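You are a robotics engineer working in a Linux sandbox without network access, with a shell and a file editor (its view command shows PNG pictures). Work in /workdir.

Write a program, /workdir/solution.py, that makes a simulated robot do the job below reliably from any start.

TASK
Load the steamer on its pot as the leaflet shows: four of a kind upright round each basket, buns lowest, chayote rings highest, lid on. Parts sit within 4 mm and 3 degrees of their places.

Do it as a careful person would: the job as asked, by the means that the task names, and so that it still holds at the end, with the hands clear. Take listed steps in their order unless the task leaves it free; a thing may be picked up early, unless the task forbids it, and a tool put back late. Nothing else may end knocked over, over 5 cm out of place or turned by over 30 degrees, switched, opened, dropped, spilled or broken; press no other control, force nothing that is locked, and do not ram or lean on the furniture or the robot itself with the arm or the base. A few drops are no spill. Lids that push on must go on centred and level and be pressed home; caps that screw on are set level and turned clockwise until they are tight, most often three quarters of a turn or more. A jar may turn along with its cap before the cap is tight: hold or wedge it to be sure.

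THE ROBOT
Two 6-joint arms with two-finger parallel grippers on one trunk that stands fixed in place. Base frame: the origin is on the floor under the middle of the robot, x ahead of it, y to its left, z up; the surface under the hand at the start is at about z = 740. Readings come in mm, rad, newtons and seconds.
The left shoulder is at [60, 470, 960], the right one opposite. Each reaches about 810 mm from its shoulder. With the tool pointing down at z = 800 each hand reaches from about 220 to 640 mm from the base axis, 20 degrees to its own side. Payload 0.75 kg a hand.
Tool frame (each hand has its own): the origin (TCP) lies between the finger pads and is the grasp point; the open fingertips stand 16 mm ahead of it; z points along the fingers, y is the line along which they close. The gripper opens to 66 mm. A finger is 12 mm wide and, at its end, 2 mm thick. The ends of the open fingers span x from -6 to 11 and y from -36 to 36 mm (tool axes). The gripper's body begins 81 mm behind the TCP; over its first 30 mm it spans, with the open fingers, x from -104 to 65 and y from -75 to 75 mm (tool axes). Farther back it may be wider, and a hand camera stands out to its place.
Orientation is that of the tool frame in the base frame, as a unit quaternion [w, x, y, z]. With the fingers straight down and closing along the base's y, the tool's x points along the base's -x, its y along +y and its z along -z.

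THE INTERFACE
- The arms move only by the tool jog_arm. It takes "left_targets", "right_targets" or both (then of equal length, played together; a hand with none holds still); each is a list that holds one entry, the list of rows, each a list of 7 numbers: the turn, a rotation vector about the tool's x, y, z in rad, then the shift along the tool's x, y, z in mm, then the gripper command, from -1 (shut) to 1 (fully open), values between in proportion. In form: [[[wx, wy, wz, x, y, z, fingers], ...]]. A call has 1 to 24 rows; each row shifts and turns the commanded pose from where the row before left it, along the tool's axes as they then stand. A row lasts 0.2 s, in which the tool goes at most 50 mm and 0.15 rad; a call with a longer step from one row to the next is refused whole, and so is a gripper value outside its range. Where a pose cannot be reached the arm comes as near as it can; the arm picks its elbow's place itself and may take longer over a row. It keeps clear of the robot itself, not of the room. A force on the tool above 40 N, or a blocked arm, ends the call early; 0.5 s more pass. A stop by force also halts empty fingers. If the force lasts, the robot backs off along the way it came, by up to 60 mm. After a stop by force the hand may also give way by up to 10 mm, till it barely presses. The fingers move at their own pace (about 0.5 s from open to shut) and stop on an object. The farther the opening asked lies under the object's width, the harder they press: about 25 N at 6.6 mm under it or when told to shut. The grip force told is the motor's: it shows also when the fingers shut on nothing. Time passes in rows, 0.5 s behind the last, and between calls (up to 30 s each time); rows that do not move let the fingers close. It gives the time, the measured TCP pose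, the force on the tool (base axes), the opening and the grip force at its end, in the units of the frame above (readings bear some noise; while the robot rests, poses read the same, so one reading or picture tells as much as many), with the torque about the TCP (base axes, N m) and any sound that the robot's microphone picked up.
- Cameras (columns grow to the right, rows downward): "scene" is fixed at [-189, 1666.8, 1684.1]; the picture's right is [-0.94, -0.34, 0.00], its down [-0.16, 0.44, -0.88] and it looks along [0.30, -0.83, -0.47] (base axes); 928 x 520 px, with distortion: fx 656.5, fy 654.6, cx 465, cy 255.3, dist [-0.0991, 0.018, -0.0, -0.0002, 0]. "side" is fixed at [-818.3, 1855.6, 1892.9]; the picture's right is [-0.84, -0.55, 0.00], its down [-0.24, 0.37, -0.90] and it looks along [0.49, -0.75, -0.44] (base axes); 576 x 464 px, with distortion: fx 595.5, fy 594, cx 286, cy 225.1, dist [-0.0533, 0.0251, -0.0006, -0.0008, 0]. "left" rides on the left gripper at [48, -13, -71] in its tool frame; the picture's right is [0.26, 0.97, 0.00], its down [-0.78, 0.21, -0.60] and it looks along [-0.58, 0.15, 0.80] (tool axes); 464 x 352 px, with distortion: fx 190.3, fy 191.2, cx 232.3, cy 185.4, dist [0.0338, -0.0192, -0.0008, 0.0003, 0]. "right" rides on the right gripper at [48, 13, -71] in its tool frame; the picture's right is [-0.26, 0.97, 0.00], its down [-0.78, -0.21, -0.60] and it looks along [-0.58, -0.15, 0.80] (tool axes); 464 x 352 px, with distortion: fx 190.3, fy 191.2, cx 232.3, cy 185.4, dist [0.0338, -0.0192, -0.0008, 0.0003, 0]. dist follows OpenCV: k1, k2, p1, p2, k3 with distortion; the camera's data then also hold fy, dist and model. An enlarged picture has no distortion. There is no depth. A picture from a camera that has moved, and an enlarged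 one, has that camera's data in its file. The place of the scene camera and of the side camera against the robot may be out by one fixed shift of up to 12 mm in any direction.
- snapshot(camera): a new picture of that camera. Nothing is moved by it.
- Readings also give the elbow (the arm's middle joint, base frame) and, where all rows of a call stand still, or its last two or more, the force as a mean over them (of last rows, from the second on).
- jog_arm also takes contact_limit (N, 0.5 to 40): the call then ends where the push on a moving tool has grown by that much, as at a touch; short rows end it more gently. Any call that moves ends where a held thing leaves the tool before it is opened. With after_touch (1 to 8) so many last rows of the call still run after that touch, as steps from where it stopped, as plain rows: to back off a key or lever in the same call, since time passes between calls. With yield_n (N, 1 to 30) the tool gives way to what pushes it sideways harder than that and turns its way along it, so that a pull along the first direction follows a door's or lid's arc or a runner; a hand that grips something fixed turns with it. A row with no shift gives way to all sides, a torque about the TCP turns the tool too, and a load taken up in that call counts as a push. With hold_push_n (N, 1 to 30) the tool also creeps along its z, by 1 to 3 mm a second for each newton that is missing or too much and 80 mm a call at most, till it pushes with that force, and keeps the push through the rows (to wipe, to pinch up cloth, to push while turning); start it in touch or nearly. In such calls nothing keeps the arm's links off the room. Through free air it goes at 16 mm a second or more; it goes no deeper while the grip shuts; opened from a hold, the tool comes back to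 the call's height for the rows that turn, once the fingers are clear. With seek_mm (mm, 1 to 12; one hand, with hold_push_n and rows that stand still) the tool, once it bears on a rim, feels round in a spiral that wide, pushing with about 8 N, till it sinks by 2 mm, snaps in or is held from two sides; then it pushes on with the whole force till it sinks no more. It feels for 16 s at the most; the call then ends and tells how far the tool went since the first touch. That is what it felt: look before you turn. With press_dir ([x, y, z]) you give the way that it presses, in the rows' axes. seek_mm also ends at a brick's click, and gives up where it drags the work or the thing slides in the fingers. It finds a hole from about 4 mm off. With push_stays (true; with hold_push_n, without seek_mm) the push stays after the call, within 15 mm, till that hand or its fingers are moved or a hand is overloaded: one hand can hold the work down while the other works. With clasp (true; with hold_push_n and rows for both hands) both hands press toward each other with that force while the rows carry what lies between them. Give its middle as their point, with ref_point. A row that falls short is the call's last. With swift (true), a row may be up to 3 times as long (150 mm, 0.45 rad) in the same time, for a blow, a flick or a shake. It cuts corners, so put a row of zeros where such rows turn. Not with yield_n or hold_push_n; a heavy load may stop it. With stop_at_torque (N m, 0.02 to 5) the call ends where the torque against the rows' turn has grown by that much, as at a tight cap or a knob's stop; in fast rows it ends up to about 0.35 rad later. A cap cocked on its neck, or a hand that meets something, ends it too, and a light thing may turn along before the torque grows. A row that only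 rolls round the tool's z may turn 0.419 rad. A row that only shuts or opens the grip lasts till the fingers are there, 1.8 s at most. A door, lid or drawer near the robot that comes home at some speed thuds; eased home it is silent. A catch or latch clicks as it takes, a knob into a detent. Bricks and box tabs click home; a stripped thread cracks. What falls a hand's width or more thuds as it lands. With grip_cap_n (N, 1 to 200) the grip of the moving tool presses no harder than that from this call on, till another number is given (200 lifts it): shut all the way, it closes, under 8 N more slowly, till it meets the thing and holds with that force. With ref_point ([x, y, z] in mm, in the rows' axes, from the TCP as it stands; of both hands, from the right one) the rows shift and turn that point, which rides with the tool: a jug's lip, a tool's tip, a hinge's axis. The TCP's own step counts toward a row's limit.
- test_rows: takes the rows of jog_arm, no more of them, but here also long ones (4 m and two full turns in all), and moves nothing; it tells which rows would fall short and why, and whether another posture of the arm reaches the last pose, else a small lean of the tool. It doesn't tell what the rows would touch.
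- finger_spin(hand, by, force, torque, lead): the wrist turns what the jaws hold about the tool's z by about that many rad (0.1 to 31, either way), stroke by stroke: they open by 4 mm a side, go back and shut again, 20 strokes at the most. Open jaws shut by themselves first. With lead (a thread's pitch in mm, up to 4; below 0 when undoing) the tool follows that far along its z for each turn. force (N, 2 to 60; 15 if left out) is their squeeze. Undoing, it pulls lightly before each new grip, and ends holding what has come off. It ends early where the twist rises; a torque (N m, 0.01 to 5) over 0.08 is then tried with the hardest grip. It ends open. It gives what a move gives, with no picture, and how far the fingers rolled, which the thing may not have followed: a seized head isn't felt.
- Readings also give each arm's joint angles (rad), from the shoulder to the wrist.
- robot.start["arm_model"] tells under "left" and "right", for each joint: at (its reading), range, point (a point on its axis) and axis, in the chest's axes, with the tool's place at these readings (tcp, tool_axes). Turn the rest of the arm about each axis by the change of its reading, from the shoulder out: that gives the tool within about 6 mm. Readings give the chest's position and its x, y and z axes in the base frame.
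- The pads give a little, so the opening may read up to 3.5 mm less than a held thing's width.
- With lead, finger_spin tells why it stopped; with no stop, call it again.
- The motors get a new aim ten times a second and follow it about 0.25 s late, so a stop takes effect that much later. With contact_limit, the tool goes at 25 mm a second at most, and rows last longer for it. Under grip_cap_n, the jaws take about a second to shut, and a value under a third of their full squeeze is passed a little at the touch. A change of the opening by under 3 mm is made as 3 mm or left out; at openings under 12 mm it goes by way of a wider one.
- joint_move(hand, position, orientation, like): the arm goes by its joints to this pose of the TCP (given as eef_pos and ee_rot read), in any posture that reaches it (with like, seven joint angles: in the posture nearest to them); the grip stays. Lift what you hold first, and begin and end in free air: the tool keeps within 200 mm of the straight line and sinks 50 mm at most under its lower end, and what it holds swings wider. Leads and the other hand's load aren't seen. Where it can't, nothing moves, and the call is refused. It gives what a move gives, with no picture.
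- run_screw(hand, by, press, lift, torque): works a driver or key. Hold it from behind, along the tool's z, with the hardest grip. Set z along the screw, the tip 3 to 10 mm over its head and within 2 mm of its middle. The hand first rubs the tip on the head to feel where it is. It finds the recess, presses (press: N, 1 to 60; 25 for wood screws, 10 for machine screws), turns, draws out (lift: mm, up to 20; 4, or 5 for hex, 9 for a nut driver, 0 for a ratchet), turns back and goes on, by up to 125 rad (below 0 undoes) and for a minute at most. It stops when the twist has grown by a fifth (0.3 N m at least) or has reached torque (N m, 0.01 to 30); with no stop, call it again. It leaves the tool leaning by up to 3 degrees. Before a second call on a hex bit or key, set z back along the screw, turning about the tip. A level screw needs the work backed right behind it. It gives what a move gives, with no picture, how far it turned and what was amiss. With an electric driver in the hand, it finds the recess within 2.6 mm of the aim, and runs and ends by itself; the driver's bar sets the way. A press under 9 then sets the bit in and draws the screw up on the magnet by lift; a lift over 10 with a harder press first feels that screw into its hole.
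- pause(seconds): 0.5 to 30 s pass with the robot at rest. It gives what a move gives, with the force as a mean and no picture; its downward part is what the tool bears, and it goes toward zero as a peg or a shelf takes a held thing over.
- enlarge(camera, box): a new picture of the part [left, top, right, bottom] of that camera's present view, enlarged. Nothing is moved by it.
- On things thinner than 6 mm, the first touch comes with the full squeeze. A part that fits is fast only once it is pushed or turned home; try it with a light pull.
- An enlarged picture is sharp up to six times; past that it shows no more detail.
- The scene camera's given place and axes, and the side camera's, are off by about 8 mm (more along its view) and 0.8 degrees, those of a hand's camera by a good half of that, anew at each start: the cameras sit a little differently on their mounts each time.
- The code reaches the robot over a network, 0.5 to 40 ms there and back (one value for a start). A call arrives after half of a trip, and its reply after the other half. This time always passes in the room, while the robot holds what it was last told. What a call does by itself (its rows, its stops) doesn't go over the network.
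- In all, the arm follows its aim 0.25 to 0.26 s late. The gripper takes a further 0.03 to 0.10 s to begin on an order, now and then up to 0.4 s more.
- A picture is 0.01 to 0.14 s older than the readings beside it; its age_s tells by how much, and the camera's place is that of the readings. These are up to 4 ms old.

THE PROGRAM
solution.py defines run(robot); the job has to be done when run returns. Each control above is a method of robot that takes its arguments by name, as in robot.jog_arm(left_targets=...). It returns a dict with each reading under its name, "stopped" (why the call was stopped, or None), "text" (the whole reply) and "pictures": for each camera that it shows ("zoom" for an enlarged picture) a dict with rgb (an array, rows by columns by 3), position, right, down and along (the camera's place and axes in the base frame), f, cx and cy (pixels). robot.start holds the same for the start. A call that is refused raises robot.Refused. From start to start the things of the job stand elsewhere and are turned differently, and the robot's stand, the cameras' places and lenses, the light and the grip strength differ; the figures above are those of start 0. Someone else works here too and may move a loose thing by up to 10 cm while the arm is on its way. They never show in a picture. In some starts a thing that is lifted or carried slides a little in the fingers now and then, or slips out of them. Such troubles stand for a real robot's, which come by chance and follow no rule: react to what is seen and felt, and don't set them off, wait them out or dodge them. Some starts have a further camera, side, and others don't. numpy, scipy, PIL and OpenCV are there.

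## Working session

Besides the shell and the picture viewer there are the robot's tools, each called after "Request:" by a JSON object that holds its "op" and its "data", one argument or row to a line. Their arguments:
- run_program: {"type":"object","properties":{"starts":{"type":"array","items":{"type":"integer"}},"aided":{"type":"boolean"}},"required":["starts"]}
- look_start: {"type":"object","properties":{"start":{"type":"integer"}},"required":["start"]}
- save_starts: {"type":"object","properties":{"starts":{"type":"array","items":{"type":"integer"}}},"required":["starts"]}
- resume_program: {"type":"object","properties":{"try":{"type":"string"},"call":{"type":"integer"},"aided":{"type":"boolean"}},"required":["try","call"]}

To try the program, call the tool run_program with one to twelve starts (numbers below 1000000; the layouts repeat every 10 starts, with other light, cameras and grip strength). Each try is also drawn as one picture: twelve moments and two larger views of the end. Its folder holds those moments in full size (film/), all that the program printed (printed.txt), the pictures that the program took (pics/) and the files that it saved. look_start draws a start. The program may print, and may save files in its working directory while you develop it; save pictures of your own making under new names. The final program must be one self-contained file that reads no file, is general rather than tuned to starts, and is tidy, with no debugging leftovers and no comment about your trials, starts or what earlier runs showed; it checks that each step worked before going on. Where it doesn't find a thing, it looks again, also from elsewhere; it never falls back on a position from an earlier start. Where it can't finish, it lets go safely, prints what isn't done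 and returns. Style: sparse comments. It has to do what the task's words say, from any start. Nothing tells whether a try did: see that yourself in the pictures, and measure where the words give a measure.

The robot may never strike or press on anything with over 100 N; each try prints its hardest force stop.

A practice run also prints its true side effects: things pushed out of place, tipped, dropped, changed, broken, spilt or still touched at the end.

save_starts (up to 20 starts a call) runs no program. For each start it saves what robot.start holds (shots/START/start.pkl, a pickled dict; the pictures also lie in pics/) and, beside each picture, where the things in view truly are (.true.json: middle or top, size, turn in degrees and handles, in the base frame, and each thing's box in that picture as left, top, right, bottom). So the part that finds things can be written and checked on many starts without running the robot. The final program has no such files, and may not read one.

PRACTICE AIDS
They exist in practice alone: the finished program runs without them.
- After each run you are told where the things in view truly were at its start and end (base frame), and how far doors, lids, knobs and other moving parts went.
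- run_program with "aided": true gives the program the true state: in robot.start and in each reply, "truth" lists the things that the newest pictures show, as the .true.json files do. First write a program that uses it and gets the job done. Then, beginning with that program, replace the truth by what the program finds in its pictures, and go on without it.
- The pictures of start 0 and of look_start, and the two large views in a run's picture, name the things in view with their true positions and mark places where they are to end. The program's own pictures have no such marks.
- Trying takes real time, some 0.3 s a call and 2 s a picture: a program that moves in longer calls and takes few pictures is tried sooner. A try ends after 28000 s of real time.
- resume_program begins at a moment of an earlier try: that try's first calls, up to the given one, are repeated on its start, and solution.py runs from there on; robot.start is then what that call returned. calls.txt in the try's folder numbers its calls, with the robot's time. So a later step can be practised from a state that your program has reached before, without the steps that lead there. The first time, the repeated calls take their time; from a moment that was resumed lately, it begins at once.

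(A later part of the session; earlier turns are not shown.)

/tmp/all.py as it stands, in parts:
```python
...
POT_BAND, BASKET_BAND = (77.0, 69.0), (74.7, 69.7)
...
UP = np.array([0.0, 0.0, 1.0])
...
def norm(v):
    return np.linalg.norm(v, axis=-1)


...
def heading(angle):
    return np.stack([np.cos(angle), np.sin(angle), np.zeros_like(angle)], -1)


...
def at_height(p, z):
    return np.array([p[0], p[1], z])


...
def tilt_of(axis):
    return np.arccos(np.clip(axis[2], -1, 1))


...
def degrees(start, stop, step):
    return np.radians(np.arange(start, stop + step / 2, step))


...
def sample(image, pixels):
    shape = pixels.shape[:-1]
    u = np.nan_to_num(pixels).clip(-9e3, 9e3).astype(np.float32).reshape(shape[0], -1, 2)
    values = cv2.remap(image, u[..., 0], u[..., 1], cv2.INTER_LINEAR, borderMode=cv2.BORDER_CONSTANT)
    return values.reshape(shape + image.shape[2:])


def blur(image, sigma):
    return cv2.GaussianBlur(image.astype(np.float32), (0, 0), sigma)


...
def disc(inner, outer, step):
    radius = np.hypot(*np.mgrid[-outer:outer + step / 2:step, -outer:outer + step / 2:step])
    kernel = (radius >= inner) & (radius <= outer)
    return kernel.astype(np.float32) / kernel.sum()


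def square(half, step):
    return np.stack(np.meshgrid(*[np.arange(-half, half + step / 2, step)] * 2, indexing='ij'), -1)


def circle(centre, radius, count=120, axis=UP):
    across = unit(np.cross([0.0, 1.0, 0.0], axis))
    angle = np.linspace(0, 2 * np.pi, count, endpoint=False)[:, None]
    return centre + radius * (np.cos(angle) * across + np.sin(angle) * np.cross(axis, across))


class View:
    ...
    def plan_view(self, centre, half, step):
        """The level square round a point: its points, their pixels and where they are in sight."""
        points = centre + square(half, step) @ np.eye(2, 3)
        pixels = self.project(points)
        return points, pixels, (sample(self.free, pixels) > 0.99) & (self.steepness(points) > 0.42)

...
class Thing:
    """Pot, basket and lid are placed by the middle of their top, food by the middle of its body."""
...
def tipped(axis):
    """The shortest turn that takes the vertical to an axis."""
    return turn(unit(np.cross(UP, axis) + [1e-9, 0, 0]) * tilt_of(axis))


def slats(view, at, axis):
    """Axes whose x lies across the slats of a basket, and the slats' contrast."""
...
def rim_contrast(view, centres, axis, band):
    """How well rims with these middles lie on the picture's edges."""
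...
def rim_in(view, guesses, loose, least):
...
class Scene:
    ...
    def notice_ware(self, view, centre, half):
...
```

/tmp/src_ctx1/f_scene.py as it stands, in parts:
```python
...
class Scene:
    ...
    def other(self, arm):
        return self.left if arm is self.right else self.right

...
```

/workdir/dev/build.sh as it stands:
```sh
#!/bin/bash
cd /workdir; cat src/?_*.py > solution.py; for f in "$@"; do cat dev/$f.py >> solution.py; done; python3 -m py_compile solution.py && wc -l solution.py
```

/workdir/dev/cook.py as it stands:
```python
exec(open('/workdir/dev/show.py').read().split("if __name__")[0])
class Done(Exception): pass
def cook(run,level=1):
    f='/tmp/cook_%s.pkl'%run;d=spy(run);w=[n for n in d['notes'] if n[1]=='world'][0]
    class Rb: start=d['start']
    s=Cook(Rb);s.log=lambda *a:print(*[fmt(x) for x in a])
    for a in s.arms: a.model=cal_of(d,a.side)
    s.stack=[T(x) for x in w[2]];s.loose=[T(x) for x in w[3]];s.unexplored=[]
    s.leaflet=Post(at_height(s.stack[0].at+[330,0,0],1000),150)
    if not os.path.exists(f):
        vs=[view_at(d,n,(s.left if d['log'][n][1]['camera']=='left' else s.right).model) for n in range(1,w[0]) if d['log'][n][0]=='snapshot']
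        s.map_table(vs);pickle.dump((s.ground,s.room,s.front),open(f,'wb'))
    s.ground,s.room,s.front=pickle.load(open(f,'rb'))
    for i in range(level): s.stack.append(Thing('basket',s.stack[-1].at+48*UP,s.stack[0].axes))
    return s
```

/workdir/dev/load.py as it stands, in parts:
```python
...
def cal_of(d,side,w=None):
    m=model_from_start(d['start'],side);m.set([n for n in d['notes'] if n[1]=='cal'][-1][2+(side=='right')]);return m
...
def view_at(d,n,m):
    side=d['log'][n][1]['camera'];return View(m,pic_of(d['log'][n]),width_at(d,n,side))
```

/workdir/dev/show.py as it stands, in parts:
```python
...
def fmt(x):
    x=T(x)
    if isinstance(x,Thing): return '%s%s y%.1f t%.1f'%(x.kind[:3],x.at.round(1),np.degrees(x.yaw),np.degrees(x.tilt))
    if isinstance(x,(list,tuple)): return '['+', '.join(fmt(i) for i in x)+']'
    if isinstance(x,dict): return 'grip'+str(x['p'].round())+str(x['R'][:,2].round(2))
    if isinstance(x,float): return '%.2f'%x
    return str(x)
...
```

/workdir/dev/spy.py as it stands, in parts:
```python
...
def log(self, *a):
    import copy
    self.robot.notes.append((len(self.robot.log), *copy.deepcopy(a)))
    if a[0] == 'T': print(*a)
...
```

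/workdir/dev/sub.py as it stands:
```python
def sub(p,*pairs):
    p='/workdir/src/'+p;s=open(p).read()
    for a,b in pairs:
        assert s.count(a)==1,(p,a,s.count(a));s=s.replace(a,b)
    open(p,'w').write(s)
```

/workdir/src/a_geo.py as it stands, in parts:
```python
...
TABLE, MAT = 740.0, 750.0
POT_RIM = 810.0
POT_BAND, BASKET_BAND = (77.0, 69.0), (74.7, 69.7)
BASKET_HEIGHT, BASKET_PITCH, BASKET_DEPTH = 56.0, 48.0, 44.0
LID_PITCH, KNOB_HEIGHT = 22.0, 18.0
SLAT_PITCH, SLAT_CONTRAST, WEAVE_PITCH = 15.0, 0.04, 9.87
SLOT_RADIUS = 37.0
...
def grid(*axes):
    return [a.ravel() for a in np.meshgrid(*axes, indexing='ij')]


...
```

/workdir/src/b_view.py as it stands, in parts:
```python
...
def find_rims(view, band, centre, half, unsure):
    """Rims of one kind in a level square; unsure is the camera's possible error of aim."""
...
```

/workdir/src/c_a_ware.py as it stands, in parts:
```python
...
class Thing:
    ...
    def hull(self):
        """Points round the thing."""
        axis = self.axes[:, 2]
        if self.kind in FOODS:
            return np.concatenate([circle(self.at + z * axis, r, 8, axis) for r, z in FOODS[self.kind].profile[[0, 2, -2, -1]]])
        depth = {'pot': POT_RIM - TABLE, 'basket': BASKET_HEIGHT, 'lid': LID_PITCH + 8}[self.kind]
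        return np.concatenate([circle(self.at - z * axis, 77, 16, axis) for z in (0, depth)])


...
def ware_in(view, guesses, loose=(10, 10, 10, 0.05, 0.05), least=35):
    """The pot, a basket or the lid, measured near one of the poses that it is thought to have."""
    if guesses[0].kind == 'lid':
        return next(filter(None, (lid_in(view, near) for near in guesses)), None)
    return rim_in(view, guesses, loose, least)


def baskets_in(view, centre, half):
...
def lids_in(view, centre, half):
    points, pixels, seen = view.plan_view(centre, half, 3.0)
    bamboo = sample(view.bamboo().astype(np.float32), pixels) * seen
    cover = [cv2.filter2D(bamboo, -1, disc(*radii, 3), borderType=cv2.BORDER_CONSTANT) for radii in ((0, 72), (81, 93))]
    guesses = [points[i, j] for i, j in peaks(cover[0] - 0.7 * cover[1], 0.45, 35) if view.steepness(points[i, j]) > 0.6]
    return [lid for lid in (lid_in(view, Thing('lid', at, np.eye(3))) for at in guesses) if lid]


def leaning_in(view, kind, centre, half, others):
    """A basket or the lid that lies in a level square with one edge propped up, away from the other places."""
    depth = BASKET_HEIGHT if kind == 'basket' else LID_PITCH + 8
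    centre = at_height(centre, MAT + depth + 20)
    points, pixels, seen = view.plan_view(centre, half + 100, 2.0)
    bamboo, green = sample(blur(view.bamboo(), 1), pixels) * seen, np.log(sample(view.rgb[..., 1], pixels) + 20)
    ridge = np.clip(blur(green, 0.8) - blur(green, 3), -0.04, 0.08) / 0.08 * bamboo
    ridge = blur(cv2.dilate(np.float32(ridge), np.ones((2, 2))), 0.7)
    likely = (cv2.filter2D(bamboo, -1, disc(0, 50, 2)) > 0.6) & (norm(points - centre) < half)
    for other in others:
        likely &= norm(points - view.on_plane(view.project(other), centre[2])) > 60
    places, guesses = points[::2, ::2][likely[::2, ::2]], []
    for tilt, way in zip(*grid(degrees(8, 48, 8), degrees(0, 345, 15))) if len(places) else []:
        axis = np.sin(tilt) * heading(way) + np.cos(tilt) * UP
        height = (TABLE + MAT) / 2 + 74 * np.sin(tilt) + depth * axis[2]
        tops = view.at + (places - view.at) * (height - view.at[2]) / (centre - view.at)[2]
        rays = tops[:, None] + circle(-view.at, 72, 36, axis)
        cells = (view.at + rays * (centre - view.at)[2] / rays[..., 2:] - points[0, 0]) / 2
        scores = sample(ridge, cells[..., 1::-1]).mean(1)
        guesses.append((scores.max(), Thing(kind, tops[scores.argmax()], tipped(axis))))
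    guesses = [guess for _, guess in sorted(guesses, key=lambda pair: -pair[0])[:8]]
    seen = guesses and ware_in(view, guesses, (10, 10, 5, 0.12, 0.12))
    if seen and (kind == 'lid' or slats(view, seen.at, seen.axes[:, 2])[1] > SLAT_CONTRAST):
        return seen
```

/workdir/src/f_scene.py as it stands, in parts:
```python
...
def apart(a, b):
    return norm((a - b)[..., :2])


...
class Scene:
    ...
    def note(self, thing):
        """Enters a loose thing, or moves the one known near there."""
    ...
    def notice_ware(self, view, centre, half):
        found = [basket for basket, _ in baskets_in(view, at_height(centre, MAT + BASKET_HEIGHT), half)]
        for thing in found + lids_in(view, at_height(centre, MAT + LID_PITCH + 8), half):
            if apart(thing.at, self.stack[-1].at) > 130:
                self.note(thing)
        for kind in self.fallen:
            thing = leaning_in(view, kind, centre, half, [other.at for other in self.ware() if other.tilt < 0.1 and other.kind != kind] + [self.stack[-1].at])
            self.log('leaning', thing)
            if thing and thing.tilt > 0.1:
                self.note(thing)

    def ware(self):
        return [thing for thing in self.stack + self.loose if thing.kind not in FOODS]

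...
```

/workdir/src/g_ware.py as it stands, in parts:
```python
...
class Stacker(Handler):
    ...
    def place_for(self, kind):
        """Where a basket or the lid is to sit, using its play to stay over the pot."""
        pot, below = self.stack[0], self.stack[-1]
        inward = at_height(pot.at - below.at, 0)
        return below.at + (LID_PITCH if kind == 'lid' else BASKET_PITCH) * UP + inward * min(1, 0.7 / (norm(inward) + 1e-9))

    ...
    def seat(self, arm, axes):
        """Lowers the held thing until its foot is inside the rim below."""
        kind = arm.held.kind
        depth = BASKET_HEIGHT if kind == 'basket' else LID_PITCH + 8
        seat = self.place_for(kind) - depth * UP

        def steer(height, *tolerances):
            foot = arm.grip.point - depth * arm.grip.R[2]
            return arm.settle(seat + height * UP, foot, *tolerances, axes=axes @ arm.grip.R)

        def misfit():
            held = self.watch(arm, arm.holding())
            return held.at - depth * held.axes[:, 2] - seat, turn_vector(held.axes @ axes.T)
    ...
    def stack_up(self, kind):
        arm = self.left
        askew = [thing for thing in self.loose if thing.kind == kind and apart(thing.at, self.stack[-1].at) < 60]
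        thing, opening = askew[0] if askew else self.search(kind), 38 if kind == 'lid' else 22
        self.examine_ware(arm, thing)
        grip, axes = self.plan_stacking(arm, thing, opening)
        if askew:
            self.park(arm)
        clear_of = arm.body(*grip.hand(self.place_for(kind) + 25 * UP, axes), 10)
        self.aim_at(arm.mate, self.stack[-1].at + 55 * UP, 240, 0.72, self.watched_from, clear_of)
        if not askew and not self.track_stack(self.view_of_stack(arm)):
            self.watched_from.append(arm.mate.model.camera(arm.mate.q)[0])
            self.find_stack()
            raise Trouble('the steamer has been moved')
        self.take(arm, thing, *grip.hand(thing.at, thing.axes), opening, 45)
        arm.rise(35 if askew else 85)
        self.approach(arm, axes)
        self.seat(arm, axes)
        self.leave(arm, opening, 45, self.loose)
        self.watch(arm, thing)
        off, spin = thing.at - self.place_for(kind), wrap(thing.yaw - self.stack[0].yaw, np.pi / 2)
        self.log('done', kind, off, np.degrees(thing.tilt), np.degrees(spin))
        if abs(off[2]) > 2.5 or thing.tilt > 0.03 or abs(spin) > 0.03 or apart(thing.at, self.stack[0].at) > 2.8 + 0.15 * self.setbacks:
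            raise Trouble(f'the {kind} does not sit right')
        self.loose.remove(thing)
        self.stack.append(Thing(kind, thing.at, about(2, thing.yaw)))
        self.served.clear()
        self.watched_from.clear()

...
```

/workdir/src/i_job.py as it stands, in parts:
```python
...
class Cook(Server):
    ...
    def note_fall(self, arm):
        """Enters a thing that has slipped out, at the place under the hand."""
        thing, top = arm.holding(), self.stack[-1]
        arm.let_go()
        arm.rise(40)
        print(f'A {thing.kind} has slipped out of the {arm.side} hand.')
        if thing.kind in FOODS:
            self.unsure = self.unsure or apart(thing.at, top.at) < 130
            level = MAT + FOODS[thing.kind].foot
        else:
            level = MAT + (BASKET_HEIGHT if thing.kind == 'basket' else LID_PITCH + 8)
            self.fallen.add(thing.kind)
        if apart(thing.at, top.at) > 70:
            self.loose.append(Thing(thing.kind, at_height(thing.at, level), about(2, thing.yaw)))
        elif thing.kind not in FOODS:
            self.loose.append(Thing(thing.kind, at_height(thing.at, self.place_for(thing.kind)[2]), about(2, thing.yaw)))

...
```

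```bash
cd /workdir; cat > /tmp/n2.py <<'E'
exec(open('/workdir/dev/ev.py').read().split("if __name__=='__main__':\n  for run")[0])
def guesses_in(view, kind, centre, half, rests):
    centre = at_height(centre, np.mean(rests, 0)[1])
    points, pixels, seen = view.plan_view(centre, half + 100, 2.0)
    bamboo, green = sample(blur(view.bamboo(), 1), pixels) * seen, np.log(sample(view.rgb[..., 1], pixels) + 20)
    ridge = np.clip(blur(green, 0.8) - blur(green, 3), -0.04, 0.08) / 0.08 * bamboo
    ridge = blur(cv2.dilate(np.float32(ridge), np.ones((2, 2))), 0.7)
    likely = (cv2.filter2D(bamboo, -1, disc(0, 50, 2)) > 0.6) & (norm(points - centre) < half)
    places, guesses = points[::2, ::2][likely[::2, ::2]], []
    for (tilt, height), way in itertools.product(rests, degrees(0, 345, 15)) if len(places) else []:
        axis = np.sin(tilt) * heading(way) + np.cos(tilt) * UP
        tops = view.at + (places - view.at) * (height - view.at[2]) / (centre - view.at)[2]
        rays = tops[:, None] + circle(-view.at, 72, 36, axis)
        cells = (view.at + rays * (centre - view.at)[2] / rays[..., 2:] - points[0, 0]) / 2
        scores = sample(ridge, cells[..., 1::-1]).mean(1)
        guesses.append((scores.max(), Thing(kind, tops[scores.argmax()], tipped(axis))))
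    return sorted(guesses, key=lambda pair: -pair[0])
table=[(t,745+74*np.sin(t)+56*np.cos(t)) for t in degrees(8,48,8)]
for run,ns,c,rests in (('025_start157',(143,147,151,155),(331,198,805),table),('025_start159',(295,298),(470,-5,950),[(t,954+h) for t in degrees(4,28,8) for h in (4,12,20)])):
    d=spy(run);M={s:cal_of(d,s) for s in('left','right')}
    for n in ns:
        v=view_at(d,n,M[d['log'][n][1]['camera']]);t0=time.time();g=guesses_in(v,'basket',np.array(c,float),120,rests);print(run,n,v.at.round(),'%.1fs'%(time.time()-t0))
        for sc,t in g[:10]:
            f=t
            for _ in range(2): f=f and rim_in(v,[f],(10,10,5,.15,.15),35)
            print('   %.2f'%sc,fmt(t)[3:],'->',fmt(f)[3:] if f else None, '%.1f %.3f'%(rim_contrast(v,f.at,f.axes[:,2],BASKET_BAND),slats(v,f.at,f.axes[:,2])[1]) if f else '')
E
python3 /tmp/n2.py
```

```text
025_start157 143 [321. 231. 999.] 0.1s
   0.77 [331.  185.9 826.3] y2.2 t24.0 -> [332.4 189.5 830.6] y-8.0 t22.1 45.1 0.050
   0.72 [335.  189.9 826.3] y2.6 t24.0 -> [332.4 189.5 830.6] y-8.0 t22.1 45.1 0.050
   0.72 [327.  181.8 826.3] y1.2 t24.0 -> None 
   0.72 [334.6 183.4 831.7] y3.9 t32.0 -> None 
   0.70 [338.5 187.3 831.7] y4.7 t32.0 -> [335.8 188.9 826.6] y-7.6 t23.0 38.2 0.051
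   0.70 [335.  193.9 826.3] y2.3 t24.0 -> None 
   0.68 [331.4 192.4 819.2] y1.1 t16.0 -> None 
   0.68 [331.4 188.2 819.2] y1.0 t16.0 -> None 
   0.64 [327.2 188.2 819.2] y0.6 t16.0 -> None 
   0.61 [331.4 192.4 819.2] y1.0 t16.0 -> None 
025_start157 147 [ 322.  239. 1020.] 0.1s
   0.82 [331.  189.9 826.3] y2.6 t24.0 -> [331.1 192.3 829.4] y-9.3 t22.0 49.9 0.056
   0.81 [331.  189.9 826.3] y2.2 t24.0 -> [331.1 192.3 829.3] y-9.3 t22.0 49.9 0.056
   0.77 [335.  193.9 826.3] y2.3 t24.0 -> [334.  192.6 822.9] y-10.2 t20.5 45.2 0.057
   0.75 [331.4 192.2 819.2] y1.1 t16.0 -> [334.  192.6 822.9] y-10.1 t20.5 45.1 0.057
   0.74 [334.7 191.2 831.7] y4.7 t32.0 -> [330.1 193.4 827.3] y-7.2 t27.4 53.0 0.058
   0.71 [330.8 191.2 831.7] y3.9 t32.0 -> None 
   0.70 [331.4 192.2 819.2] y1.0 t16.0 -> [331.  192.3 829.3] y-9.3 t21.9 49.9 0.056
   0.70 [338.6 191.2 831.7] y4.2 t32.0 -> [330.1 193.4 827.3] y-7.2 t27.5 53.0 0.058
   0.69 [327.2 192.2 819.2] y1.0 t16.0 -> [331.1 192.3 829.3] y-9.3 t22.0 49.9 0.056
   0.68 [331.4 196.4 819.2] y0.6 t16.0 -> [331.1 192.3 829.3] y-9.3 t22.0 49.9 0.056
025_start157 151 [ 285.  220. 1021.] 0.1s
   0.89 [327.1 189.9 826.3] y-0.0 t24.0 -> [324.7 188.8 829.2] y-3.5 t23.6 48.8 0.058
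   0.85 [327.1 189.9 826.3] y1.2 t24.0 -> [324.6 188.8 829.2] y-3.5 t23.6 48.8 0.058
   0.83 [328.7 193.  819.2] y-0.0 t16.0 -> None 
   0.78 [328.7 193.  819.2] y-0.6 t16.0 -> None 
   0.78 [325.9 190.7 831.7] y-0.0 t32.0 -> [323.9 190.7 827.5] y-1.8 t28.9 51.4 0.059
   0.78 [323.1 189.9 826.3] y-1.2 t24.0 -> [324.6 188.8 829.2] y-3.5 t23.6 48.8 0.058
   0.76 [332.8 193.  819.2] y0.6 t16.0 -> None 
   0.71 [332.8 193.  819.2] y1.0 t16.0 -> None 
   0.69 [324.5 193.  819.2] y-1.0 t16.0 -> None 
   0.68 [325.9 190.7 831.7] y2.2 t32.0 -> [323.9 190.7 827.5] y-1.8 t28.9 51.4 0.059
025_start157 155 [ 294.  244. 1050.] 0.1s
   0.82 [328.1 196.4 819.2] y1.0 t16.0 -> [325.3 195.7 827.8] y-4.7 t20.7 54.8 0.056
   0.82 [328.1 196.4 819.2] y0.6 t16.0 -> [325.3 195.7 827.8] y-4.7 t20.7 54.8 0.056
   0.80 [324.  196.4 819.2] y-0.0 t16.0 -> [325.3 195.7 827.8] y-4.7 t20.7 54.8 0.056
   0.77 [314.  215.4 837.5] y8.9 t48.0 -> [317.2 212.2 825. ] y0.2 t42.2 64.4 0.093
   0.77 [324.  196.4 819.2] y-0.6 t16.0 -> [325.3 195.7 827.8] y-4.7 t20.7 54.8 0.056
   0.72 [328.1 196.4 819.2] y1.1 t16.0 -> [325.3 195.7 827.8] y-4.7 t20.7 54.8 0.056
   0.72 [327.1 193.9 826.3] y1.2 t24.0 -> [325.3 195.7 827.8] y-4.7 t20.7 54.8 0.056
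   0.72 [324.  196.4 819.2] y-1.0 t16.0 -> [325.7 194.5 829.3] y-6.2 t16.5 55.9 0.055
   0.71 [323.1 193.9 826.3] y-0.0 t24.0 -> [325.3 195.7 827.8] y-4.7 t20.7 54.8 0.056
   0.68 [325.1 194.7 810.8] y-0.1 t8.0 -> [325.3 195.7 827.8] y-4.7 t20.7 54.7 0.056
025_start159 295 [ 471.   40. 1147.] 0.1s
   0.48 [462. -17. 966.] y-1.7 t28.0 -> None 
   0.44 [461.6 -23.7 958. ] y-1.7 t28.0 -> None 
   0.39 [461.6 -19.5 958. ] y-3.0 t28.0 -> None 
   0.36 [465.8 -27.9 958. ] y-0.0 t28.0 -> None 
   0.35 [466.2 -14.5 974. ] y-1.7 t28.0 -> None 
   0.33 [470.  -15.3 958. ] y-0.0 t20.0 -> None 
   0.33 [466. -21. 966.] y-0.0 t28.0 -> None 
   0.32 [474.2 -15.3 958. ] y0.9 t20.0 -> None 
   0.32 [462.4 -18.3 974. ] y-0.0 t28.0 -> None 
   0.31 [465.8 -19.5 958. ] y-0.9 t20.0 -> None 
025_start159 298 [ 457.   39. 1146.] 0.1s
   0.54 [454. -13. 966.] y-3.0 t28.0 -> None 
   0.50 [458.  -19.5 958. ] y-3.0 t28.0 -> None 
   0.50 [450.  -9. 966.] y-3.6 t28.0 -> None 
   0.49 [454.2  -6.9 974. ] y-3.0 t28.0 -> None 
   0.47 [450.3  -6.9 974. ] y-3.6 t28.0 -> None 
   0.43 [453.8 -11.1 958. ] y-0.0 t28.0 -> None 
   0.43 [462.2 -19.5 958. ] y-1.7 t28.0 -> None 
   0.40 [449.7 -15.3 958. ] y-3.6 t28.0 -> None 
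   0.40 [458.  -11.1 958. ] y1.7 t28.0 -> None 
   0.39 [462.2 -11.1 958. ] y-1.5 t20.0 -> None 
```

```bash
cd /workdir; sed -n 210,232p src/b_view.py; cat > /tmp/n3.py <<'E'
exec(open('/tmp/n2.py').read().split("table=")[0])
run='025_start159';d=spy(run);M={s:cal_of(d,s) for s in('left','right')}
for n in (294,295,297,298):
    v=view_at(d,n,M[d['log'][n][1]['camera']])
    for u in (0,0.05,0.1,0.2):
        print(n,u,[(r.centre.round(),np.degrees(tilt_of(r.axis)).round(),round(r.share,2),slats(v,r.centre,r.axis)[1].round(3)) for r in find_rims(v,BASKET_BAND,np.array([470,-5,960.]),120,u)])
table=[(t,z+68*np.sin(t)+56*np.cos(t)) for t in degrees(6,48,6) for z in (740,750)]
run='025_start157';d=spy(run);M={s:cal_of(d,s) for s in('left','right')}
for n in (143,147,151,155):
    v=view_at(d,n,M[d['log'][n][1]['camera']]);t0=time.time();g=guesses_in(v,'basket',np.array([331,198,805.]),120,table)
    gs=[]
    for sc,t in g:
        if all(norm(t.axes[:,2]-o.axes[:,2])>.2 for o in gs): gs.append(t)
        if len(gs)==8: break
    fs=[f for f in (rim_in(v,[t],(10,10,5,.12,.12),35) for t in gs) if f]
    print(n,'%.1fs'%(time.time()-t0),*['%s %.0f %.3f |'%(fmt(f)[3:],rim_contrast(v,f.at,f.axes[:,2],BASKET_BAND),slats(v,f.at,f.axes[:,2])[1]) for f in fs])
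E
python3 /tmp/n3.py
```

```text
    sizes = np.arange(-1, 1.01, 0.25) * unsure * 100 if unsure > 0.01 else [0.0]
    if band == BASKET_BAND:
        green = np.log(sample(view.rgb[..., 1], pixels) + 20)
        ridge = np.clip(blur(green, 0.8) - blur(green, 3), -0.04, 0.08) / 0.08 * sample(blur(view.bamboo(), 1), pixels)
        scores = [mean_under(ridge, 1.0 * (np.abs(radius - 72 - size) < 2.2), 0.7) for size in sizes]
    else:
        grey = sample(np.clip((0.28 - np.abs(view.redness + view.yellowness)) / 0.12, 0, 1), pixels)
        scores = [mean_under(grey, 1.0 * (np.abs(radius - 70 - size) < 6), 0.7)
                  - 1.5 * mean_under(grey, 1.0 * (np.abs(radius - 86 - size) < 6), 0.3) for size in sizes]
    found = []
    for i, j in peaks(np.max(scores, 0), 0.2, 25):
        scale = 1 + sizes[np.argmax([score[i, j] for score in scores])] / 74
        loose = np.array([10, 10, 5, 0.03, 0.03]) + unsure * np.array([100, 100, 200, 1, 1])
        fit = fit_rim([view], view.at + (points[i, j] - view.at) / scale, band, loose, (6, 4, 3, 2, 1.5))
        if fit and fit[2][0].share > 0.65 and len(fit[2][0].rays) > 45:
            sighting = fit[2][0]
            sighting.centre = view.on_plane(view.project(fit[0]), centre[2])
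            if all(norm(sighting.centre - other.centre) > 100 for other in found):
                found.append(sighting)
    return found
294 0 []
294 0.05 [(array([461.,  16., 960.]), np.float64(18.0), np.float64(0.65), np.float64(0.055))]
294 0.1 []
294 0.2 []
295 0 [(array([453.,  21., 960.]), np.float64(13.0), np.float64(1.0), np.float64(0.07))]
295 0.05 [(array([453.,  21., 960.]), np.float64(13.0), np.float64(1.0), np.float64(0.07))]
295 0.1 [(array([453.,  21., 960.]), np.float64(13.0), np.float64(1.0), np.float64(0.07))]
295 0.2 [(array([453.,  21., 960.]), np.float64(13.0), np.float64(1.0), np.float64(0.07))]
297 0 [(array([453.,  21., 960.]), np.float64(13.0), np.float64(0.97), np.float64(0.079))]
297 0.05 []
297 0.1 []
297 0.2 []
298 0 [(array([459.,  17., 960.]), np.float64(6.0), np.float64(0.99), np.float64(0.073))]
298 0.05 [(array([459.,  17., 960.]), np.float64(6.0), np.float64(1.0), np.float64(0.073))]
298 0.1 [(array([459.,  17., 960.]), np.float64(6.0), np.float64(1.0), np.float64(0.073))]
298 0.2 [(array([459.,  17., 960.]), np.float64(6.0), np.float64(1.0), np.float64(0.073))]
143 1.0s [332.4 189.5 830.6] y-8.0 t22.1 45 0.050 | [332.4 189.5 830.6] y-8.0 t22.1 45 0.050 | [331.7 190.1 828.1] y-5.6 t28.4 49 0.052 | [317.4 212.5 825.3] y0.1 t42.4 62 0.108 | [317.4 212.5 825.3] y0.1 t42.5 62 0.108 |
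147 1.2s [317.2 212.2 825. ] y0.2 t42.4 63 0.107 | [331.1 192.3 829.4] y-9.3 t22.0 50 0.056 | [331.1 192.3 829.4] y-9.3 t22.0 50 0.056 | [317.2 212.2 825. ] y0.2 t42.4 63 0.107 | [330.3 193.2 827.6] y-7.0 t27.7 53 0.058 | [330.1 193.4 827.3] y-7.2 t27.5 53 0.058 | [317.2 212.2 825. ] y0.2 t42.4 63 0.107 |
151 0.9s [324.7 188.8 829.2] y-3.5 t23.6 49 0.058 | [317.4 212.2 824.9] y0.0 t42.1 63 0.110 | [317.4 212.2 824.9] y0.0 t42.1 63 0.110 |
155 1.2s [325.7 194.5 829.3] y-6.2 t16.5 56 0.055 | [317.2 212.2 825. ] y0.2 t42.2 64 0.093 | [325.7 194.5 829.3] y-6.2 t16.5 56 0.055 | [329.1 195.1 819.7] y-7.0 t12.5 50 0.056 | [317.2 212.2 825. ] y0.2 t42.2 64 0.093 | [317.2 212.2 825. ] y0.2 t42.2 64 0.093 | [325.3 195.7 827.8] y-4.7 t20.7 55 0.056 | [325.7 194.5 829.3] y-6.2 t16.5 56 0.055 |
```

```bash
cd /workdir; cat > /tmp/e1.py <<'E'
exec(open('/workdir/dev/sub.py').read())
sub('a_geo.py',('''BASKET_HEIGHT, BASKET_PITCH, BASKET_DEPTH = 56.0, 48.0, 44.0
LID_PITCH, KNOB_HEIGHT = 22.0, 18.0
''','''HEIGHT = {'pot': POT_RIM - TABLE, 'basket': 56.0, 'lid': 30.0}
PITCH = {'basket': 48.0, 'lid': 22.0}
BASKET_DEPTH, KNOB_HEIGHT = 44.0, 18.0
'''))
sub('c_a_ware.py',('''        depth = {'pot': POT_RIM - TABLE, 'basket': BASKET_HEIGHT, 'lid': LID_PITCH + 8}[self.kind]
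        return np.concatenate([circle(self.at - z * axis, 77, 16, axis) for z in (0, depth)])
''','''        return np.concatenate([circle(self.at - z * axis, 77, 16, axis) for z in (0, HEIGHT[self.kind])])
'''),('''def leaning_in(view, kind, centre, half, others):
    """A basket or the lid that lies in a level square with one edge propped up, away from the other places."""
    depth = BASKET_HEIGHT if kind == 'basket' else LID_PITCH + 8
    centre = at_height(centre, MAT + depth + 20)
''','''def level_in(view, kind, centre, half):
    """Baskets or lids with their tops in a level square."""
    return [basket for basket, _ in baskets_in(view, centre, half)] if kind == 'basket' else lids_in(view, centre, half)


def leaning_in(view, kind, centre, half, others):
    """A basket or the lid that lies in a level square with one edge propped up, away from the other places."""
    centre = at_height(centre, MAT + HEIGHT[kind] + 15)
'''),('''    for tilt, way in zip(*grid(degrees(8, 48, 8), degrees(0, 345, 15))) if len(places) else []:
        axis = np.sin(tilt) * heading(way) + np.cos(tilt) * UP
        height = (TABLE + MAT) / 2 + 74 * np.sin(tilt) + depth * axis[2]
''','''    if not len(places):
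        return None
    for tilt, way, ground in itertools.product(degrees(6, 48, 6), degrees(0, 345, 15), (TABLE, MAT)):
        axis = np.sin(tilt) * heading(way) + np.cos(tilt) * UP
        height = ground + 68 * np.sin(tilt) + HEIGHT[kind] * axis[2]
'''),('''    guesses = [guess for _, guess in sorted(guesses, key=lambda pair: -pair[0])[:8]]
    seen = guesses and ware_in(view, guesses, (10, 10, 5, 0.12, 0.12))
    if seen and (kind == 'lid' or slats(view, seen.at, seen.axes[:, 2])[1] > SLAT_CONTRAST):
        return seen
''','''    distinct = []
    for _, guess in sorted(guesses, key=lambda pair: -pair[0]):
        if len(distinct) < 8 and all(norm(guess.axes[:, 2] - other.axes[:, 2]) > 0.2 for other in distinct):
            distinct.append(guess)
    fits = [fit for fit in (ware_in(view, [guess], (10, 10, 5, 0.12, 0.12)) for guess in distinct) if fit]
    if kind == 'basket':
        fits = [fit for fit in fits if slats(view, fit.at, fit.axes[:, 2])[1] > SLAT_CONTRAST]
    return max(fits, key=lambda fit: rim_contrast(view, fit.at, fit.axes[:, 2], BASKET_BAND), default=None)
'''))
sub('f_scene.py',('''        found = [basket for basket, _ in baskets_in(view, at_height(centre, MAT + BASKET_HEIGHT), half)]
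        for thing in found + lids_in(view, at_height(centre, MAT + LID_PITCH + 8), half):
            if apart(thing.at, self.stack[-1].at) > 130:
                self.note(thing)
        for kind in self.fallen:
            thing = leaning_in(view, kind, centre, half, [other.at for other in self.ware() if other.tilt < 0.1 and other.kind != kind] + [self.stack[-1].at])
            self.log('leaning', thing)
            if thing and thing.tilt > 0.1:
                self.note(thing)
''','''        """Enters baskets and lid; a kind that has fallen may also lean on something or lie on the stack."""
        top = self.stack[-1]
        for kind in PITCH:
            found = [thing for thing in level_in(view, kind, at_height(centre, MAT + HEIGHT[kind]), half)
                     if apart(thing.at, top.at) > 130]
            if kind in self.fallen:
                others = [top.at] + [other.at for other in self.ware() if other.tilt < 0.1 and other.kind != kind]
                leaning = leaning_in(view, kind, centre, half, others)
                self.log('leaning', leaning)
                if leaning and leaning.tilt > 0.1:
                    found.append(leaning)
                if norm(view.at - top.at) < 380:
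                    found += level_in(view, kind, top.at + (PITCH[kind] + 6) * UP, 100)
            for thing in found:
                self.note(thing)
'''),('MAT + BASKET_HEIGHT)\n        adjust',"MAT + HEIGHT['basket'])\n        adjust"),('MAT + BASKET_HEIGHT)\n        self.cal',"MAT + HEIGHT['basket'])\n        self.cal"))
sub('g_ware.py',("(LID_PITCH if kind == 'lid' else BASKET_PITCH)","PITCH[kind]"),("""        depth = BASKET_HEIGHT if kind == 'basket' else LID_PITCH + 8
""","""        depth = HEIGHT[kind]
"""),("apart(thing.at, self.stack[-1].at) < 60]","apart(thing.at, self.stack[-1].at) < 95]"))
sub('i_job.py',("MAT + (BASKET_HEIGHT if thing.kind == 'basket' else LID_PITCH + 8)","MAT + HEIGHT[thing.kind]"))
E
python3 /tmp/e1.py; grep -n "BASKET_HEIGHT\|LID_PITCH\|BASKET_PITCH" src/*.py; cat src/h_food.py
```

```text
# ---------------------------------------------------------------- serving the food

LEANS, ASLANT = degrees(-45, 60, 5), 0.22
HAND_AXES = tool_axes(*np.meshgrid(degrees(0, 355, 5), LEANS, indexing='ij'))
DROPS = np.array([0.8, 3.0, 6.0, 10.0])


def opening_for(piece):
    return FOODS[piece.kind].width + (7.5 if piece.tilt < ASLANT else 15)


def pads_on(piece, depth=0.0):
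    """Where the middle of the finger pads is to be."""
    grip, axis = FOODS[piece.kind].grip - depth, piece.axes[:, 2]
    return piece.at + min(grip, grip * max(axis[2], 0)) * axis + 2 * (piece.tilt > ASLANT) * UP


@dataclass
class Options:
    """Poses of a hand and their ratings; on a grid, the hand's lean runs along the last axis of these."""
    rating: np.ndarray
    p: np.ndarray
    R: np.ndarray

    def __getitem__(self, which):
        return Options(self.rating[which], self.p[which], np.broadcast_to(self.R, self.p.shape + (3,))[which])

    def best_by_lean(self):
        leans = np.arange(len(LEANS))
        return self[np.unravel_index(self.rating.reshape(-1, len(leans)).argmax(0), self.rating.shape[:-1]) + (leans,)]


@dataclass
class Turn:
    """A way to take a piece and put it down; slant is the angle that is left to the axis aimed at."""
    rating: float
    slant: float = np.pi
    arm: Arm = None
    taking: Options = None
    setting: Options = None


class Server(Stacker):
    """Either hand serves; food that it cannot reach is handed on by way of the table."""

    def slots(self, kind, share=0.5):
        """The four places in the top basket, round a middle that lies between the pot's and the basket's."""
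        pot, top = self.stack[0], self.stack[-1]
        middle = at_height(pot.at + share * (top.at - pot.at), top.at[2] - BASKET_DEPTH + FOODS[kind].foot)
        return middle + SLOT_RADIUS * heading(pot.yaw + degrees(45, 315, 90))

    def misfit(self, piece, kind):
        off = max(norm(self.slots(kind, share) - piece.at).min() for share in (0, 1))
        return off + 100 * (piece.kind != kind or piece.tilt > ASLANT)

    def basket_posts(self, pieces, but):
        top = self.stack[-1].at
        return [Post(top, *BASKET_BAND, top[2] - BASKET_DEPTH)] + [posts_of(piece)[0] for piece in pieces if piece is not but]

    def ways_to_take(self, arm, piece, depth=0.0):
        p, axis, penalty = pads_on(piece, depth) - HAND_AXES @ PAD, piece.axes[:, 2], 0
        ground = piece.at[2] - FOODS[piece.kind].extent(-axis[2:])[0]
        if piece in self.served:
            aside, up = (part[:, None, None, None] for part in grid((0, -3.5, 3.5), (0, 3)))
            p = p + aside * np.cross(HAND_AXES[..., 1], UP) + up * UP
            posts, penalty = self.basket_posts(self.served, piece), 0.4 * (np.abs(aside) + up)[..., 0]
        else:
            posts = self.posts(piece)
        skew = np.abs(np.sin(2 * np.arcsin((HAND_AXES[..., 1] @ axis).clip(-1, 1))))
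        rating = ease(arm, p, np.broadcast_to(HAND_AXES, p.shape + (3,)), opening_for(piece), posts, [], 50, ground)
        return Options(self.vary(rating - (4 if piece.kind == 'bun' else 9) * skew - penalty), p, HAND_AXES)

    def ways_to_set(self, arm, piece, posts, depth=0.0):
        """For each lean, the best pose that lets go of a piece a little over where it is to stand."""
        p = pads_on(piece, depth) + DROPS[:, None, None, None] * UP - HAND_AXES @ PAD
        rating = ease(arm, p, np.broadcast_to(HAND_AXES, p.shape + (3,)), opening_for(piece), posts, [], 50, piece.at[2] - FOODS[piece.kind].foot)
        return Options(rating - 0.8 * (DROPS - DROPS[0])[:, None, None], p, HAND_AXES).best_by_lean()

    def ways_to_slot(self, arm, piece, index, depth=0.0):
        standing = Thing(piece.kind, self.slots(piece.kind)[index], np.eye(3))
        return self.ways_to_set(arm, standing, self.basket_posts(self.served, piece), depth)

    def slot_ratings(self, kind):
        """How well each arm can fill each slot when the other three are full."""
        pieces = [Thing(kind, slot, np.eye(3)) for slot in self.slots(kind)]
        return np.array([[self.ways_to_set(arm, piece, self.basket_posts(pieces, piece)).rating.max() for piece in pieces]
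                         for arm in self.arms])

    @contextlib.contextmanager
    def without(self, piece):
        """Plans as if a piece had been lifted."""
        loose, self.loose = self.loose, [thing for thing in self.loose if thing is not piece]
        try:
            yield
        finally:
            self.loose = loose

    def free_spots(self, piece):
        """Other places to put a piece down, beginning with those that are roomy and near to both hands."""
        points = self.ground
        cost = np.max([apart(points, arm.shoulder) for arm in self.arms], 0)
        cost += 6 * (55 - self.room).clip(0) + 4 * (160 - apart(points, self.stack[0].at)).clip(0)
        for thing in self.loose + self.stack[:1]:
            if thing is not piece:
                gap = apart(points, thing.at) - 60 * (thing.kind not in FOODS)
                cost += np.where(gap < 52, np.inf, 12 * (75 - gap).clip(0))
        cost[(points[:, 0] < 225) | (self.room < 24) | (apart(points, piece.at) < 36 * (piece.tilt < ASLANT))] = np.inf
        while cost.min(initial=np.inf) < 1300:
            spot = points[cost.argmin()]
            cost[apart(points, spot) < 36] = np.inf
            yield spot

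    def spare_spots(self, piece, index):
        """Free places, beginning with those to which a piece is easily brought, and from there to the slot of that index."""
        fetch = np.array([[self.ways_to_take(arm, piece).rating.max()] for arm in self.arms])
        onward = fetch if index is None else np.array([self.ways_to_slot(arm, piece, index).rating for arm in self.arms])
        enough, worse = min(fetch.max(), onward.max(), 3.5) - 1.5, []
        for spot in itertools.islice(self.free_spots(piece), 70):
            standing = Thing(piece.kind, spot + FOODS[piece.kind].foot * UP, np.eye(3))
            with self.without(piece):
                there = [self.ways_to_take(arm, standing).best_by_lean().rating for arm in self.arms]
            rating = min(np.minimum(there, fetch).max(), np.minimum(there, onward).max())
            if rating > enough:
                yield spot
            else:
                worse.append((rating, spot))
        yield from (spot for _, spot in sorted(worse, key=lambda pair: -pair[0]))

    def examine_food(self, piece):
        """Measures a loose piece from the side, and from another side too if it lies askew."""
        arm, eyes, views = self.nearer_arm(piece.at + [0, 50, 0]), [], []
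        for _ in range(3):
            self.aim_at(arm, piece.at, 160, 0.9, eyes)
            view = arm.look_closely(surroundings(piece))
            eyes.append(view.at)
            seen = food_in(views + [view], piece, 18, np.diag([0.02, 0.02, 0.15]), 10)
            self.log('examine', arm.side, piece, seen)
            if not seen:
                views.clear()
                self.seek(piece, lambda: self.notice_food(arm.look(), piece.at, 160))
                continue
            piece.at, piece.axes, kind = seen.at, seen.axes, kind_of(view, seen)
            if kind != piece.kind and kind in self.kinds_left():
                piece.kind = kind
                raise Trouble(f'a {kind} was taken for something else')
            if piece.tilt < 0.15 or views:
                piece.axes = piece.axes if piece.tilt > ASLANT else np.eye(3)
                return self.notice_food(arm.look(), piece.at, 120, piece)
            views.append(view)
        if not views:
            self.phantoms.append(piece.at)
            self.lose(piece, 'is not where it was')

    def look_past(self, arm):
        """A view past the held piece, whose place between the fingers is measured on the way."""
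        piece, R, view = arm.holding(), arm.pose()[1], arm.look()
        seen = food_in([view], piece, 8, R.T * [[0.05], [3.0], [1.5]], 300, 0.45, 0.3)
        self.log('hand', piece, seen, None if not seen else (seen.at - piece.at) @ R)
        if seen and norm(seen.at - piece.at) < 10:
            piece.at = seen.at
            arm.hold(piece)
        view.hide(piece.hull())
        return view

    def best_turn(self, piece, axis, settings, depth=0.0):
        """The way that brings a piece nearest to an axis, given each arm's ways to put it down."""
        best, topples = Turn(-np.inf), FOODS[piece.kind].topples
        for arm, setting in zip(self.arms, settings):
            taking = self.ways_to_take(arm, piece, depth)
            taking, setting = taking[taking.rating > -4 - 4 * self.setbacks], setting[setting.rating > -6]
            if taking.rating.size and setting.rating.size:
                slant = np.arccos((piece.axes[:, 2] @ taking.R @ (axis @ setting.R).T).clip(-1, 1))
                rating = joint_rating(taking.rating[:, None], setting.rating) - 12 * slant - 25 * ramp(slant, topples - 0.3, topples + 0.05)
                i, j = np.unravel_index(rating.argmax(), rating.shape)
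                if rating[i, j] > best.rating:
                    best = Turn(rating[i, j], slant[i, j], arm, taking[i], setting[j])
        return best

    def plan_aside(self, piece, spot):
        """Stands a piece up if one move can, and else lays it down pointing the way from which one move can."""
        food = FOODS[piece.kind]
        standing = Thing(piece.kind, spot + food.foot * UP, np.eye(3))
        for depth in (food.deeper, 0.0) if piece.tilt < ASLANT else (0.0,):
            upright = [self.ways_to_set(arm, standing, self.posts(piece), depth) for arm in self.arms]
            direct = self.best_turn(piece, UP, upright, depth)
            if direct.rating > 2:
                break
        if direct.rating > -5 or piece.tilt < food.topples:
            return direct
        with self.without(piece):
            at = spot + food.extent(-np.cos([food.lies]))[0] * UP
            lying = [Thing(piece.kind, at, about(2, yaw) @ about(1, food.lies)) for yaw in degrees(0, 330, 30)]
            rating, goal = max(((self.best_turn(goal, UP, upright).rating, goal) for goal in lying), key=lambda pair: pair[0])
            settings = [self.ways_to_take(arm, goal) for arm in self.arms]
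        detour = self.best_turn(piece, goal.axes[:, 2], settings)
        detour.rating = min(rating, detour.rating + 15) - 10
        return max(direct, detour, key=lambda plan: plan.rating)

    def set_aside(self, piece, index=None):
        """Puts a piece down between the hands, as nearly upright as it can be turned."""
        food, opening, plans = FOODS[piece.kind], opening_for(piece), []
        for spot in itertools.islice(self.spare_spots(piece, index), 10):
            plans.append((self.plan_aside(piece, spot), spot))
            if plans[-1][0].rating > -5:
                break
        if not plans:
            raise Trouble('there is no room to put food down')
        plan, spot = max(plans, key=lambda pair: pair[0].rating)
        if not plan.arm:
            raise Trouble(f'no grip was found for a {piece.kind}')
        arm, R = plan.arm, plan.setting.R
        self.log('aside', arm.side, piece, spot, plan.rating, np.degrees([np.arcsin(-plan.taking.R[2, 0]), np.arcsin(-R[2, 0]), plan.slant]))
        self.take(arm, piece, plan.taking.p, plan.taking.R, opening, 50)
        arm.rise(60)
        self.move(arm, plan.setting.p + 50 * UP, R, 0.65)
        self.notice_food(self.look_past(arm), spot, 70)
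        if any(apart(thing.at, spot) < 48 for thing in self.loose):
            raise Trouble('the place for putting food down is taken')
        p = spot + (food.extent(-piece.axes[2:, 2])[0] + DROPS[0]) * UP - R @ arm.grip.point
        arm.lower(at_height(p, max(p[2], plan.setting.p[2] - 1)), R, arm.grip.point, 3, 1.5, 2)
        self.leave(arm, opening, 50, self.loose)
        piece.at, piece.axes = at_height(piece.at, spot[2] + food.foot), np.eye(3)
        self.handed_on = piece

    def set_in_slot(self, arm, index, p, R, depth):
        """Lowers the held piece to its slot, correcting the pose p, R by sight, and measures it there."""
        piece = arm.held
        lift = (p + R @ PAD - self.slots(piece.kind)[index])[2] - FOODS[piece.kind].grip + depth
        self.move(arm, p + 50 * UP, R, 0.65)
        before = self.stack[-1].at
        if not self.track_stack(self.look_past(arm), 11):
            self.unsure = True
            raise Trouble('the steamer is not where it was')
        self.log('rim', self.stack[-1].at - before)
        slot = self.slots(piece.kind)[index]
        miss = arm.lower(slot + lift * UP - R @ arm.grip.point, R, arm.grip.point, 0.8, 1.5, 1.0)
        self.log('slot', arm.side, index, miss, arm.holding().at - slot)
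        if norm(miss) > 5:
            raise Trouble(f'a {piece.kind} did not get down into the basket')
        self.leave(arm, opening_for(piece), 50, self.served)
        piece.at, piece.axes = at_height(piece.at, slot[2]), np.eye(3)
        view = arm.look()
        self.track_stack(view, 16)
        seen = self.measure_served(view, piece)
        self.unsure = not seen or seen.tilt > ASLANT
        if not self.unsure:
            piece.at, piece.axes = seen.at, seen.axes
        self.log('left', piece, self.unsure, piece.at - self.slots(piece.kind)[index])

    def measure_served(self, view, piece):
        """A piece as it is seen in the top basket, or None."""
        level = self.stack[-1].at[2] - BASKET_DEPTH + FOODS[piece.kind].foot
        near, sure = Thing(piece.kind, at_height(piece.at, level), np.eye(3)), 60
        if piece in self.served and piece.tilt < ASLANT:
            sure = (90 if piece.kind == 'bun' else 250) * (1 + 1.5 * burnt_out(view, near))
        return food_in([view], near, 12, np.diag([0.02, 0.02, 2.0]), sure, 0.55, 0.75)

    def check_basket(self):
        """Looks into the top basket and notes what lies there; a piece that has fallen or gone calls for a second look."""
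        top, standing = self.stack[-1], sum(piece.tilt < ASLANT for piece in self.served)
        arm = self.nearer_arm(top.at)
        self.aim_at(arm, top.at - 20 * UP, 200 + 50 * (self.setbacks % 2), 1.45)
        view = arm.look_closely(circle(top.at, 90))
        if not self.track_stack(view):
            self.find_stack()
            raise Trouble('the steamer has been moved')
        found = []
        for piece in self.served + spot_food(view, self.kinds_left(), top.at - 25 * UP, 100):
            if apart(piece.at, top.at) > 62 or any(apart(piece.at, other.at) < 24 for other in found):
                continue
            seen = self.measure_served(view, piece)
            if seen and all(apart(seen.at, other.at) > 24 for other in found):
                if piece not in self.served and kind_of(view, seen) in self.kinds_left():
                    seen.kind = kind_of(view, seen)
                found.append(seen)
        self.log('check', [self.misfit(piece, piece.kind) for piece in found], *found)
        if sum(piece.tilt < ASLANT for piece in found) < standing and not self.setbacks:
            raise Trouble('not all the food was seen upright in the basket')
        self.served[:], self.unsure = found, False

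    def serve(self, kind, piece):
        """Takes a piece to a slot if one hand can do that well, and else to the table between the hands."""
        slots, ratings = self.slots(kind), self.slot_ratings(kind)
        free = [i for i in range(4) if all(apart(other.at, slots[i]) > 33 for other in self.served if other is not piece)]
        if piece.kind != kind or not free:
            return self.set_aside(piece)
        index = min(free, key=lambda i: ratings[:, i].max() - 100 * (apart(piece.at, slots[i]) < 15))
        direct, plans = piece in self.served or piece is self.handed_on, []
        if piece.tilt > ASLANT or self.setbacks > (3 if direct else 1):
            return self.set_aside(piece, index)
        for (arm, able), depth in itertools.product(zip(self.arms, ratings[:, index]), (0.0, FOODS[kind].deeper)):
            if direct or able > ratings[:, index].max() - 1:
                taking, setting = self.ways_to_take(arm, piece, depth).best_by_lean(), self.ways_to_slot(arm, piece, index, depth)
                rating = joint_rating(taking.rating, setting.rating)
                i = rating.argmax()
                if min(taking.rating[i], setting.rating[i]) > (3 if depth else -5 if direct else min(able - 1.5, 2)):
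                    plans.append((rating[i] + depth, arm, taking[i], setting[i], depth))
        if not plans:
            return self.set_aside(piece, index)
        rating, arm, taking, setting, depth = max(plans, key=lambda plan: plan[0])
        self.log('direct', arm.side, piece, index, [rating, piece in self.served, np.arcsin(-setting.R[2, 0]), depth])
        self.take(arm, piece, taking.p, taking.R, opening_for(piece), 50)
        arm.rise(60)
        self.set_in_slot(arm, index, setting.p, setting.R, depth)
```

```bash
cd /workdir; cat > /tmp/n4.py <<'E'
exec(open('/workdir/dev/cook.py').read())
for run,lv,ns,c in (('025_start157',0,(143,147,151),(331,198,805)),('025_start159',2,(295,298),(470,-5,950)),('025_start151',3,(259,262),(417,108,780)),('025_start154',3,(299,304),(454,154,780)),('025_start158',2,(236,),(418,414,780))):
    s=cook(run,lv);d=spy(run);s.log=lambda *a:None
    for n in ns:
        s.loose=[];s.fallen={'basket','lid'};t0=time.time()
        s.notice_ware(view_at(d,n,(s.left if d['log'][n][1]['camera']=='left' else s.right).model),np.array(c,float),200);print(run,n,'%.1fs'%(time.time()-t0),fmt(s.loose))
E
python3 /tmp/n4.py; sh dev/build.sh spy
```

```text
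025_start157 143 5.0s [bas[317.4 212.5 825.3] y0.1 t42.4]
025_start157 147 6.2s [bas[512.8 341.8 806. ] y-69.7 t0.2, bas[317.2 212.2 825. ] y0.2 t42.4]
025_start157 151 5.5s [bas[317.4 212.2 824.9] y0.0 t42.1]
025_start159 295 5.4s [bas[453.5  21.4 960. ] y9.6 t12.9]
025_start159 298 4.8s [bas[459.4  16.7 960. ] y8.2 t5.9]
025_start151 259 2.9s []
025_start151 262 2.9s []
025_start154 299 5.9s []
025_start154 304 5.8s []
025_start158 236 6.2s [bas[410.3 407.7 803.7] y-49.9 t20.1, lid[581.7 392.2 776.5] y-5.1 t1.9]
2459 solution.py
```

```bash
cd /workdir; cat > /tmp/n5.py <<'E'
exec(open('/workdir/dev/cook.py').read())
run='025_start158';s=cook(run,2);d=spy(run);v=view_at(d,236,s.left.model);c=np.array([418,414,806.])
print(fmt(level_in(v,'basket',c,200)))
w=ware_in
def ware_in(view,g,*a):
    f=w(view,g,*a);print(fmt(g[0]),fmt(f),f and (rim_contrast(v,f.at,f.axes[:,2],BASKET_BAND).round(),slats(v,f.at,f.axes[:,2])[1].round(3)));return f
leaning_in(v,'basket',c,200,[])
f=w(v,[Thing('basket',c,np.eye(3))]);print(fmt(f),rim_contrast(v,f.at,f.axes[:,2],BASKET_BAND).round(),slats(v,f.at,f.axes[:,2])[1].round(3))
E
python3 /tmp/n5.py
```

```text
[bas[418.2 409.3 806. ] y-48.5 t0.4]
bas[421.9 415.  802.8] y-0.1 t6.0 bas[418.3 409.4 805.2] y-48.5 t0.5 (np.float64(58.0), np.float64(0.171))
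bas[424.8 410.4 808.9] y0.0 t12.0 bas[424.1 405.6 803.3] y-48.8 t8.7 (np.float64(54.0), np.float64(0.166))
bas[421.9 410.7 802.8] y0.1 t6.0 bas[418.3 409.3 805.2] y-48.5 t0.5 (np.float64(58.0), np.float64(0.171))
bas[423.6 414.4 814.3] y-1.4 t18.0 bas[418.3 409.4 805.2] y-48.5 t0.5 (np.float64(58.0), np.float64(0.171))
bas[419.4 402.  814.3] y1.2 t18.0 bas[418.3 409.3 805.2] y-48.5 t0.5 (np.float64(58.0), np.float64(0.171))
bas[412.1 410.4 808.9] y0.3 t12.0 bas[410.3 407.8 803.7] y-49.9 t20.1 (np.float64(59.0), np.float64(0.148))
bas[423.6 418.5 814.3] y-0.0 t18.0 bas[417.8 416.5 800.7] y-48.2 t11.3 (np.float64(51.0), np.float64(0.163))
bas[411.1 402.  814.3] y-0.7 t18.0 bas[410.3 407.7 803.7] y-49.9 t20.1 (np.float64(59.0), np.float64(0.148))
bas[418.3 409.3 805.2] y-48.5 t0.5 58.0 0.171
```

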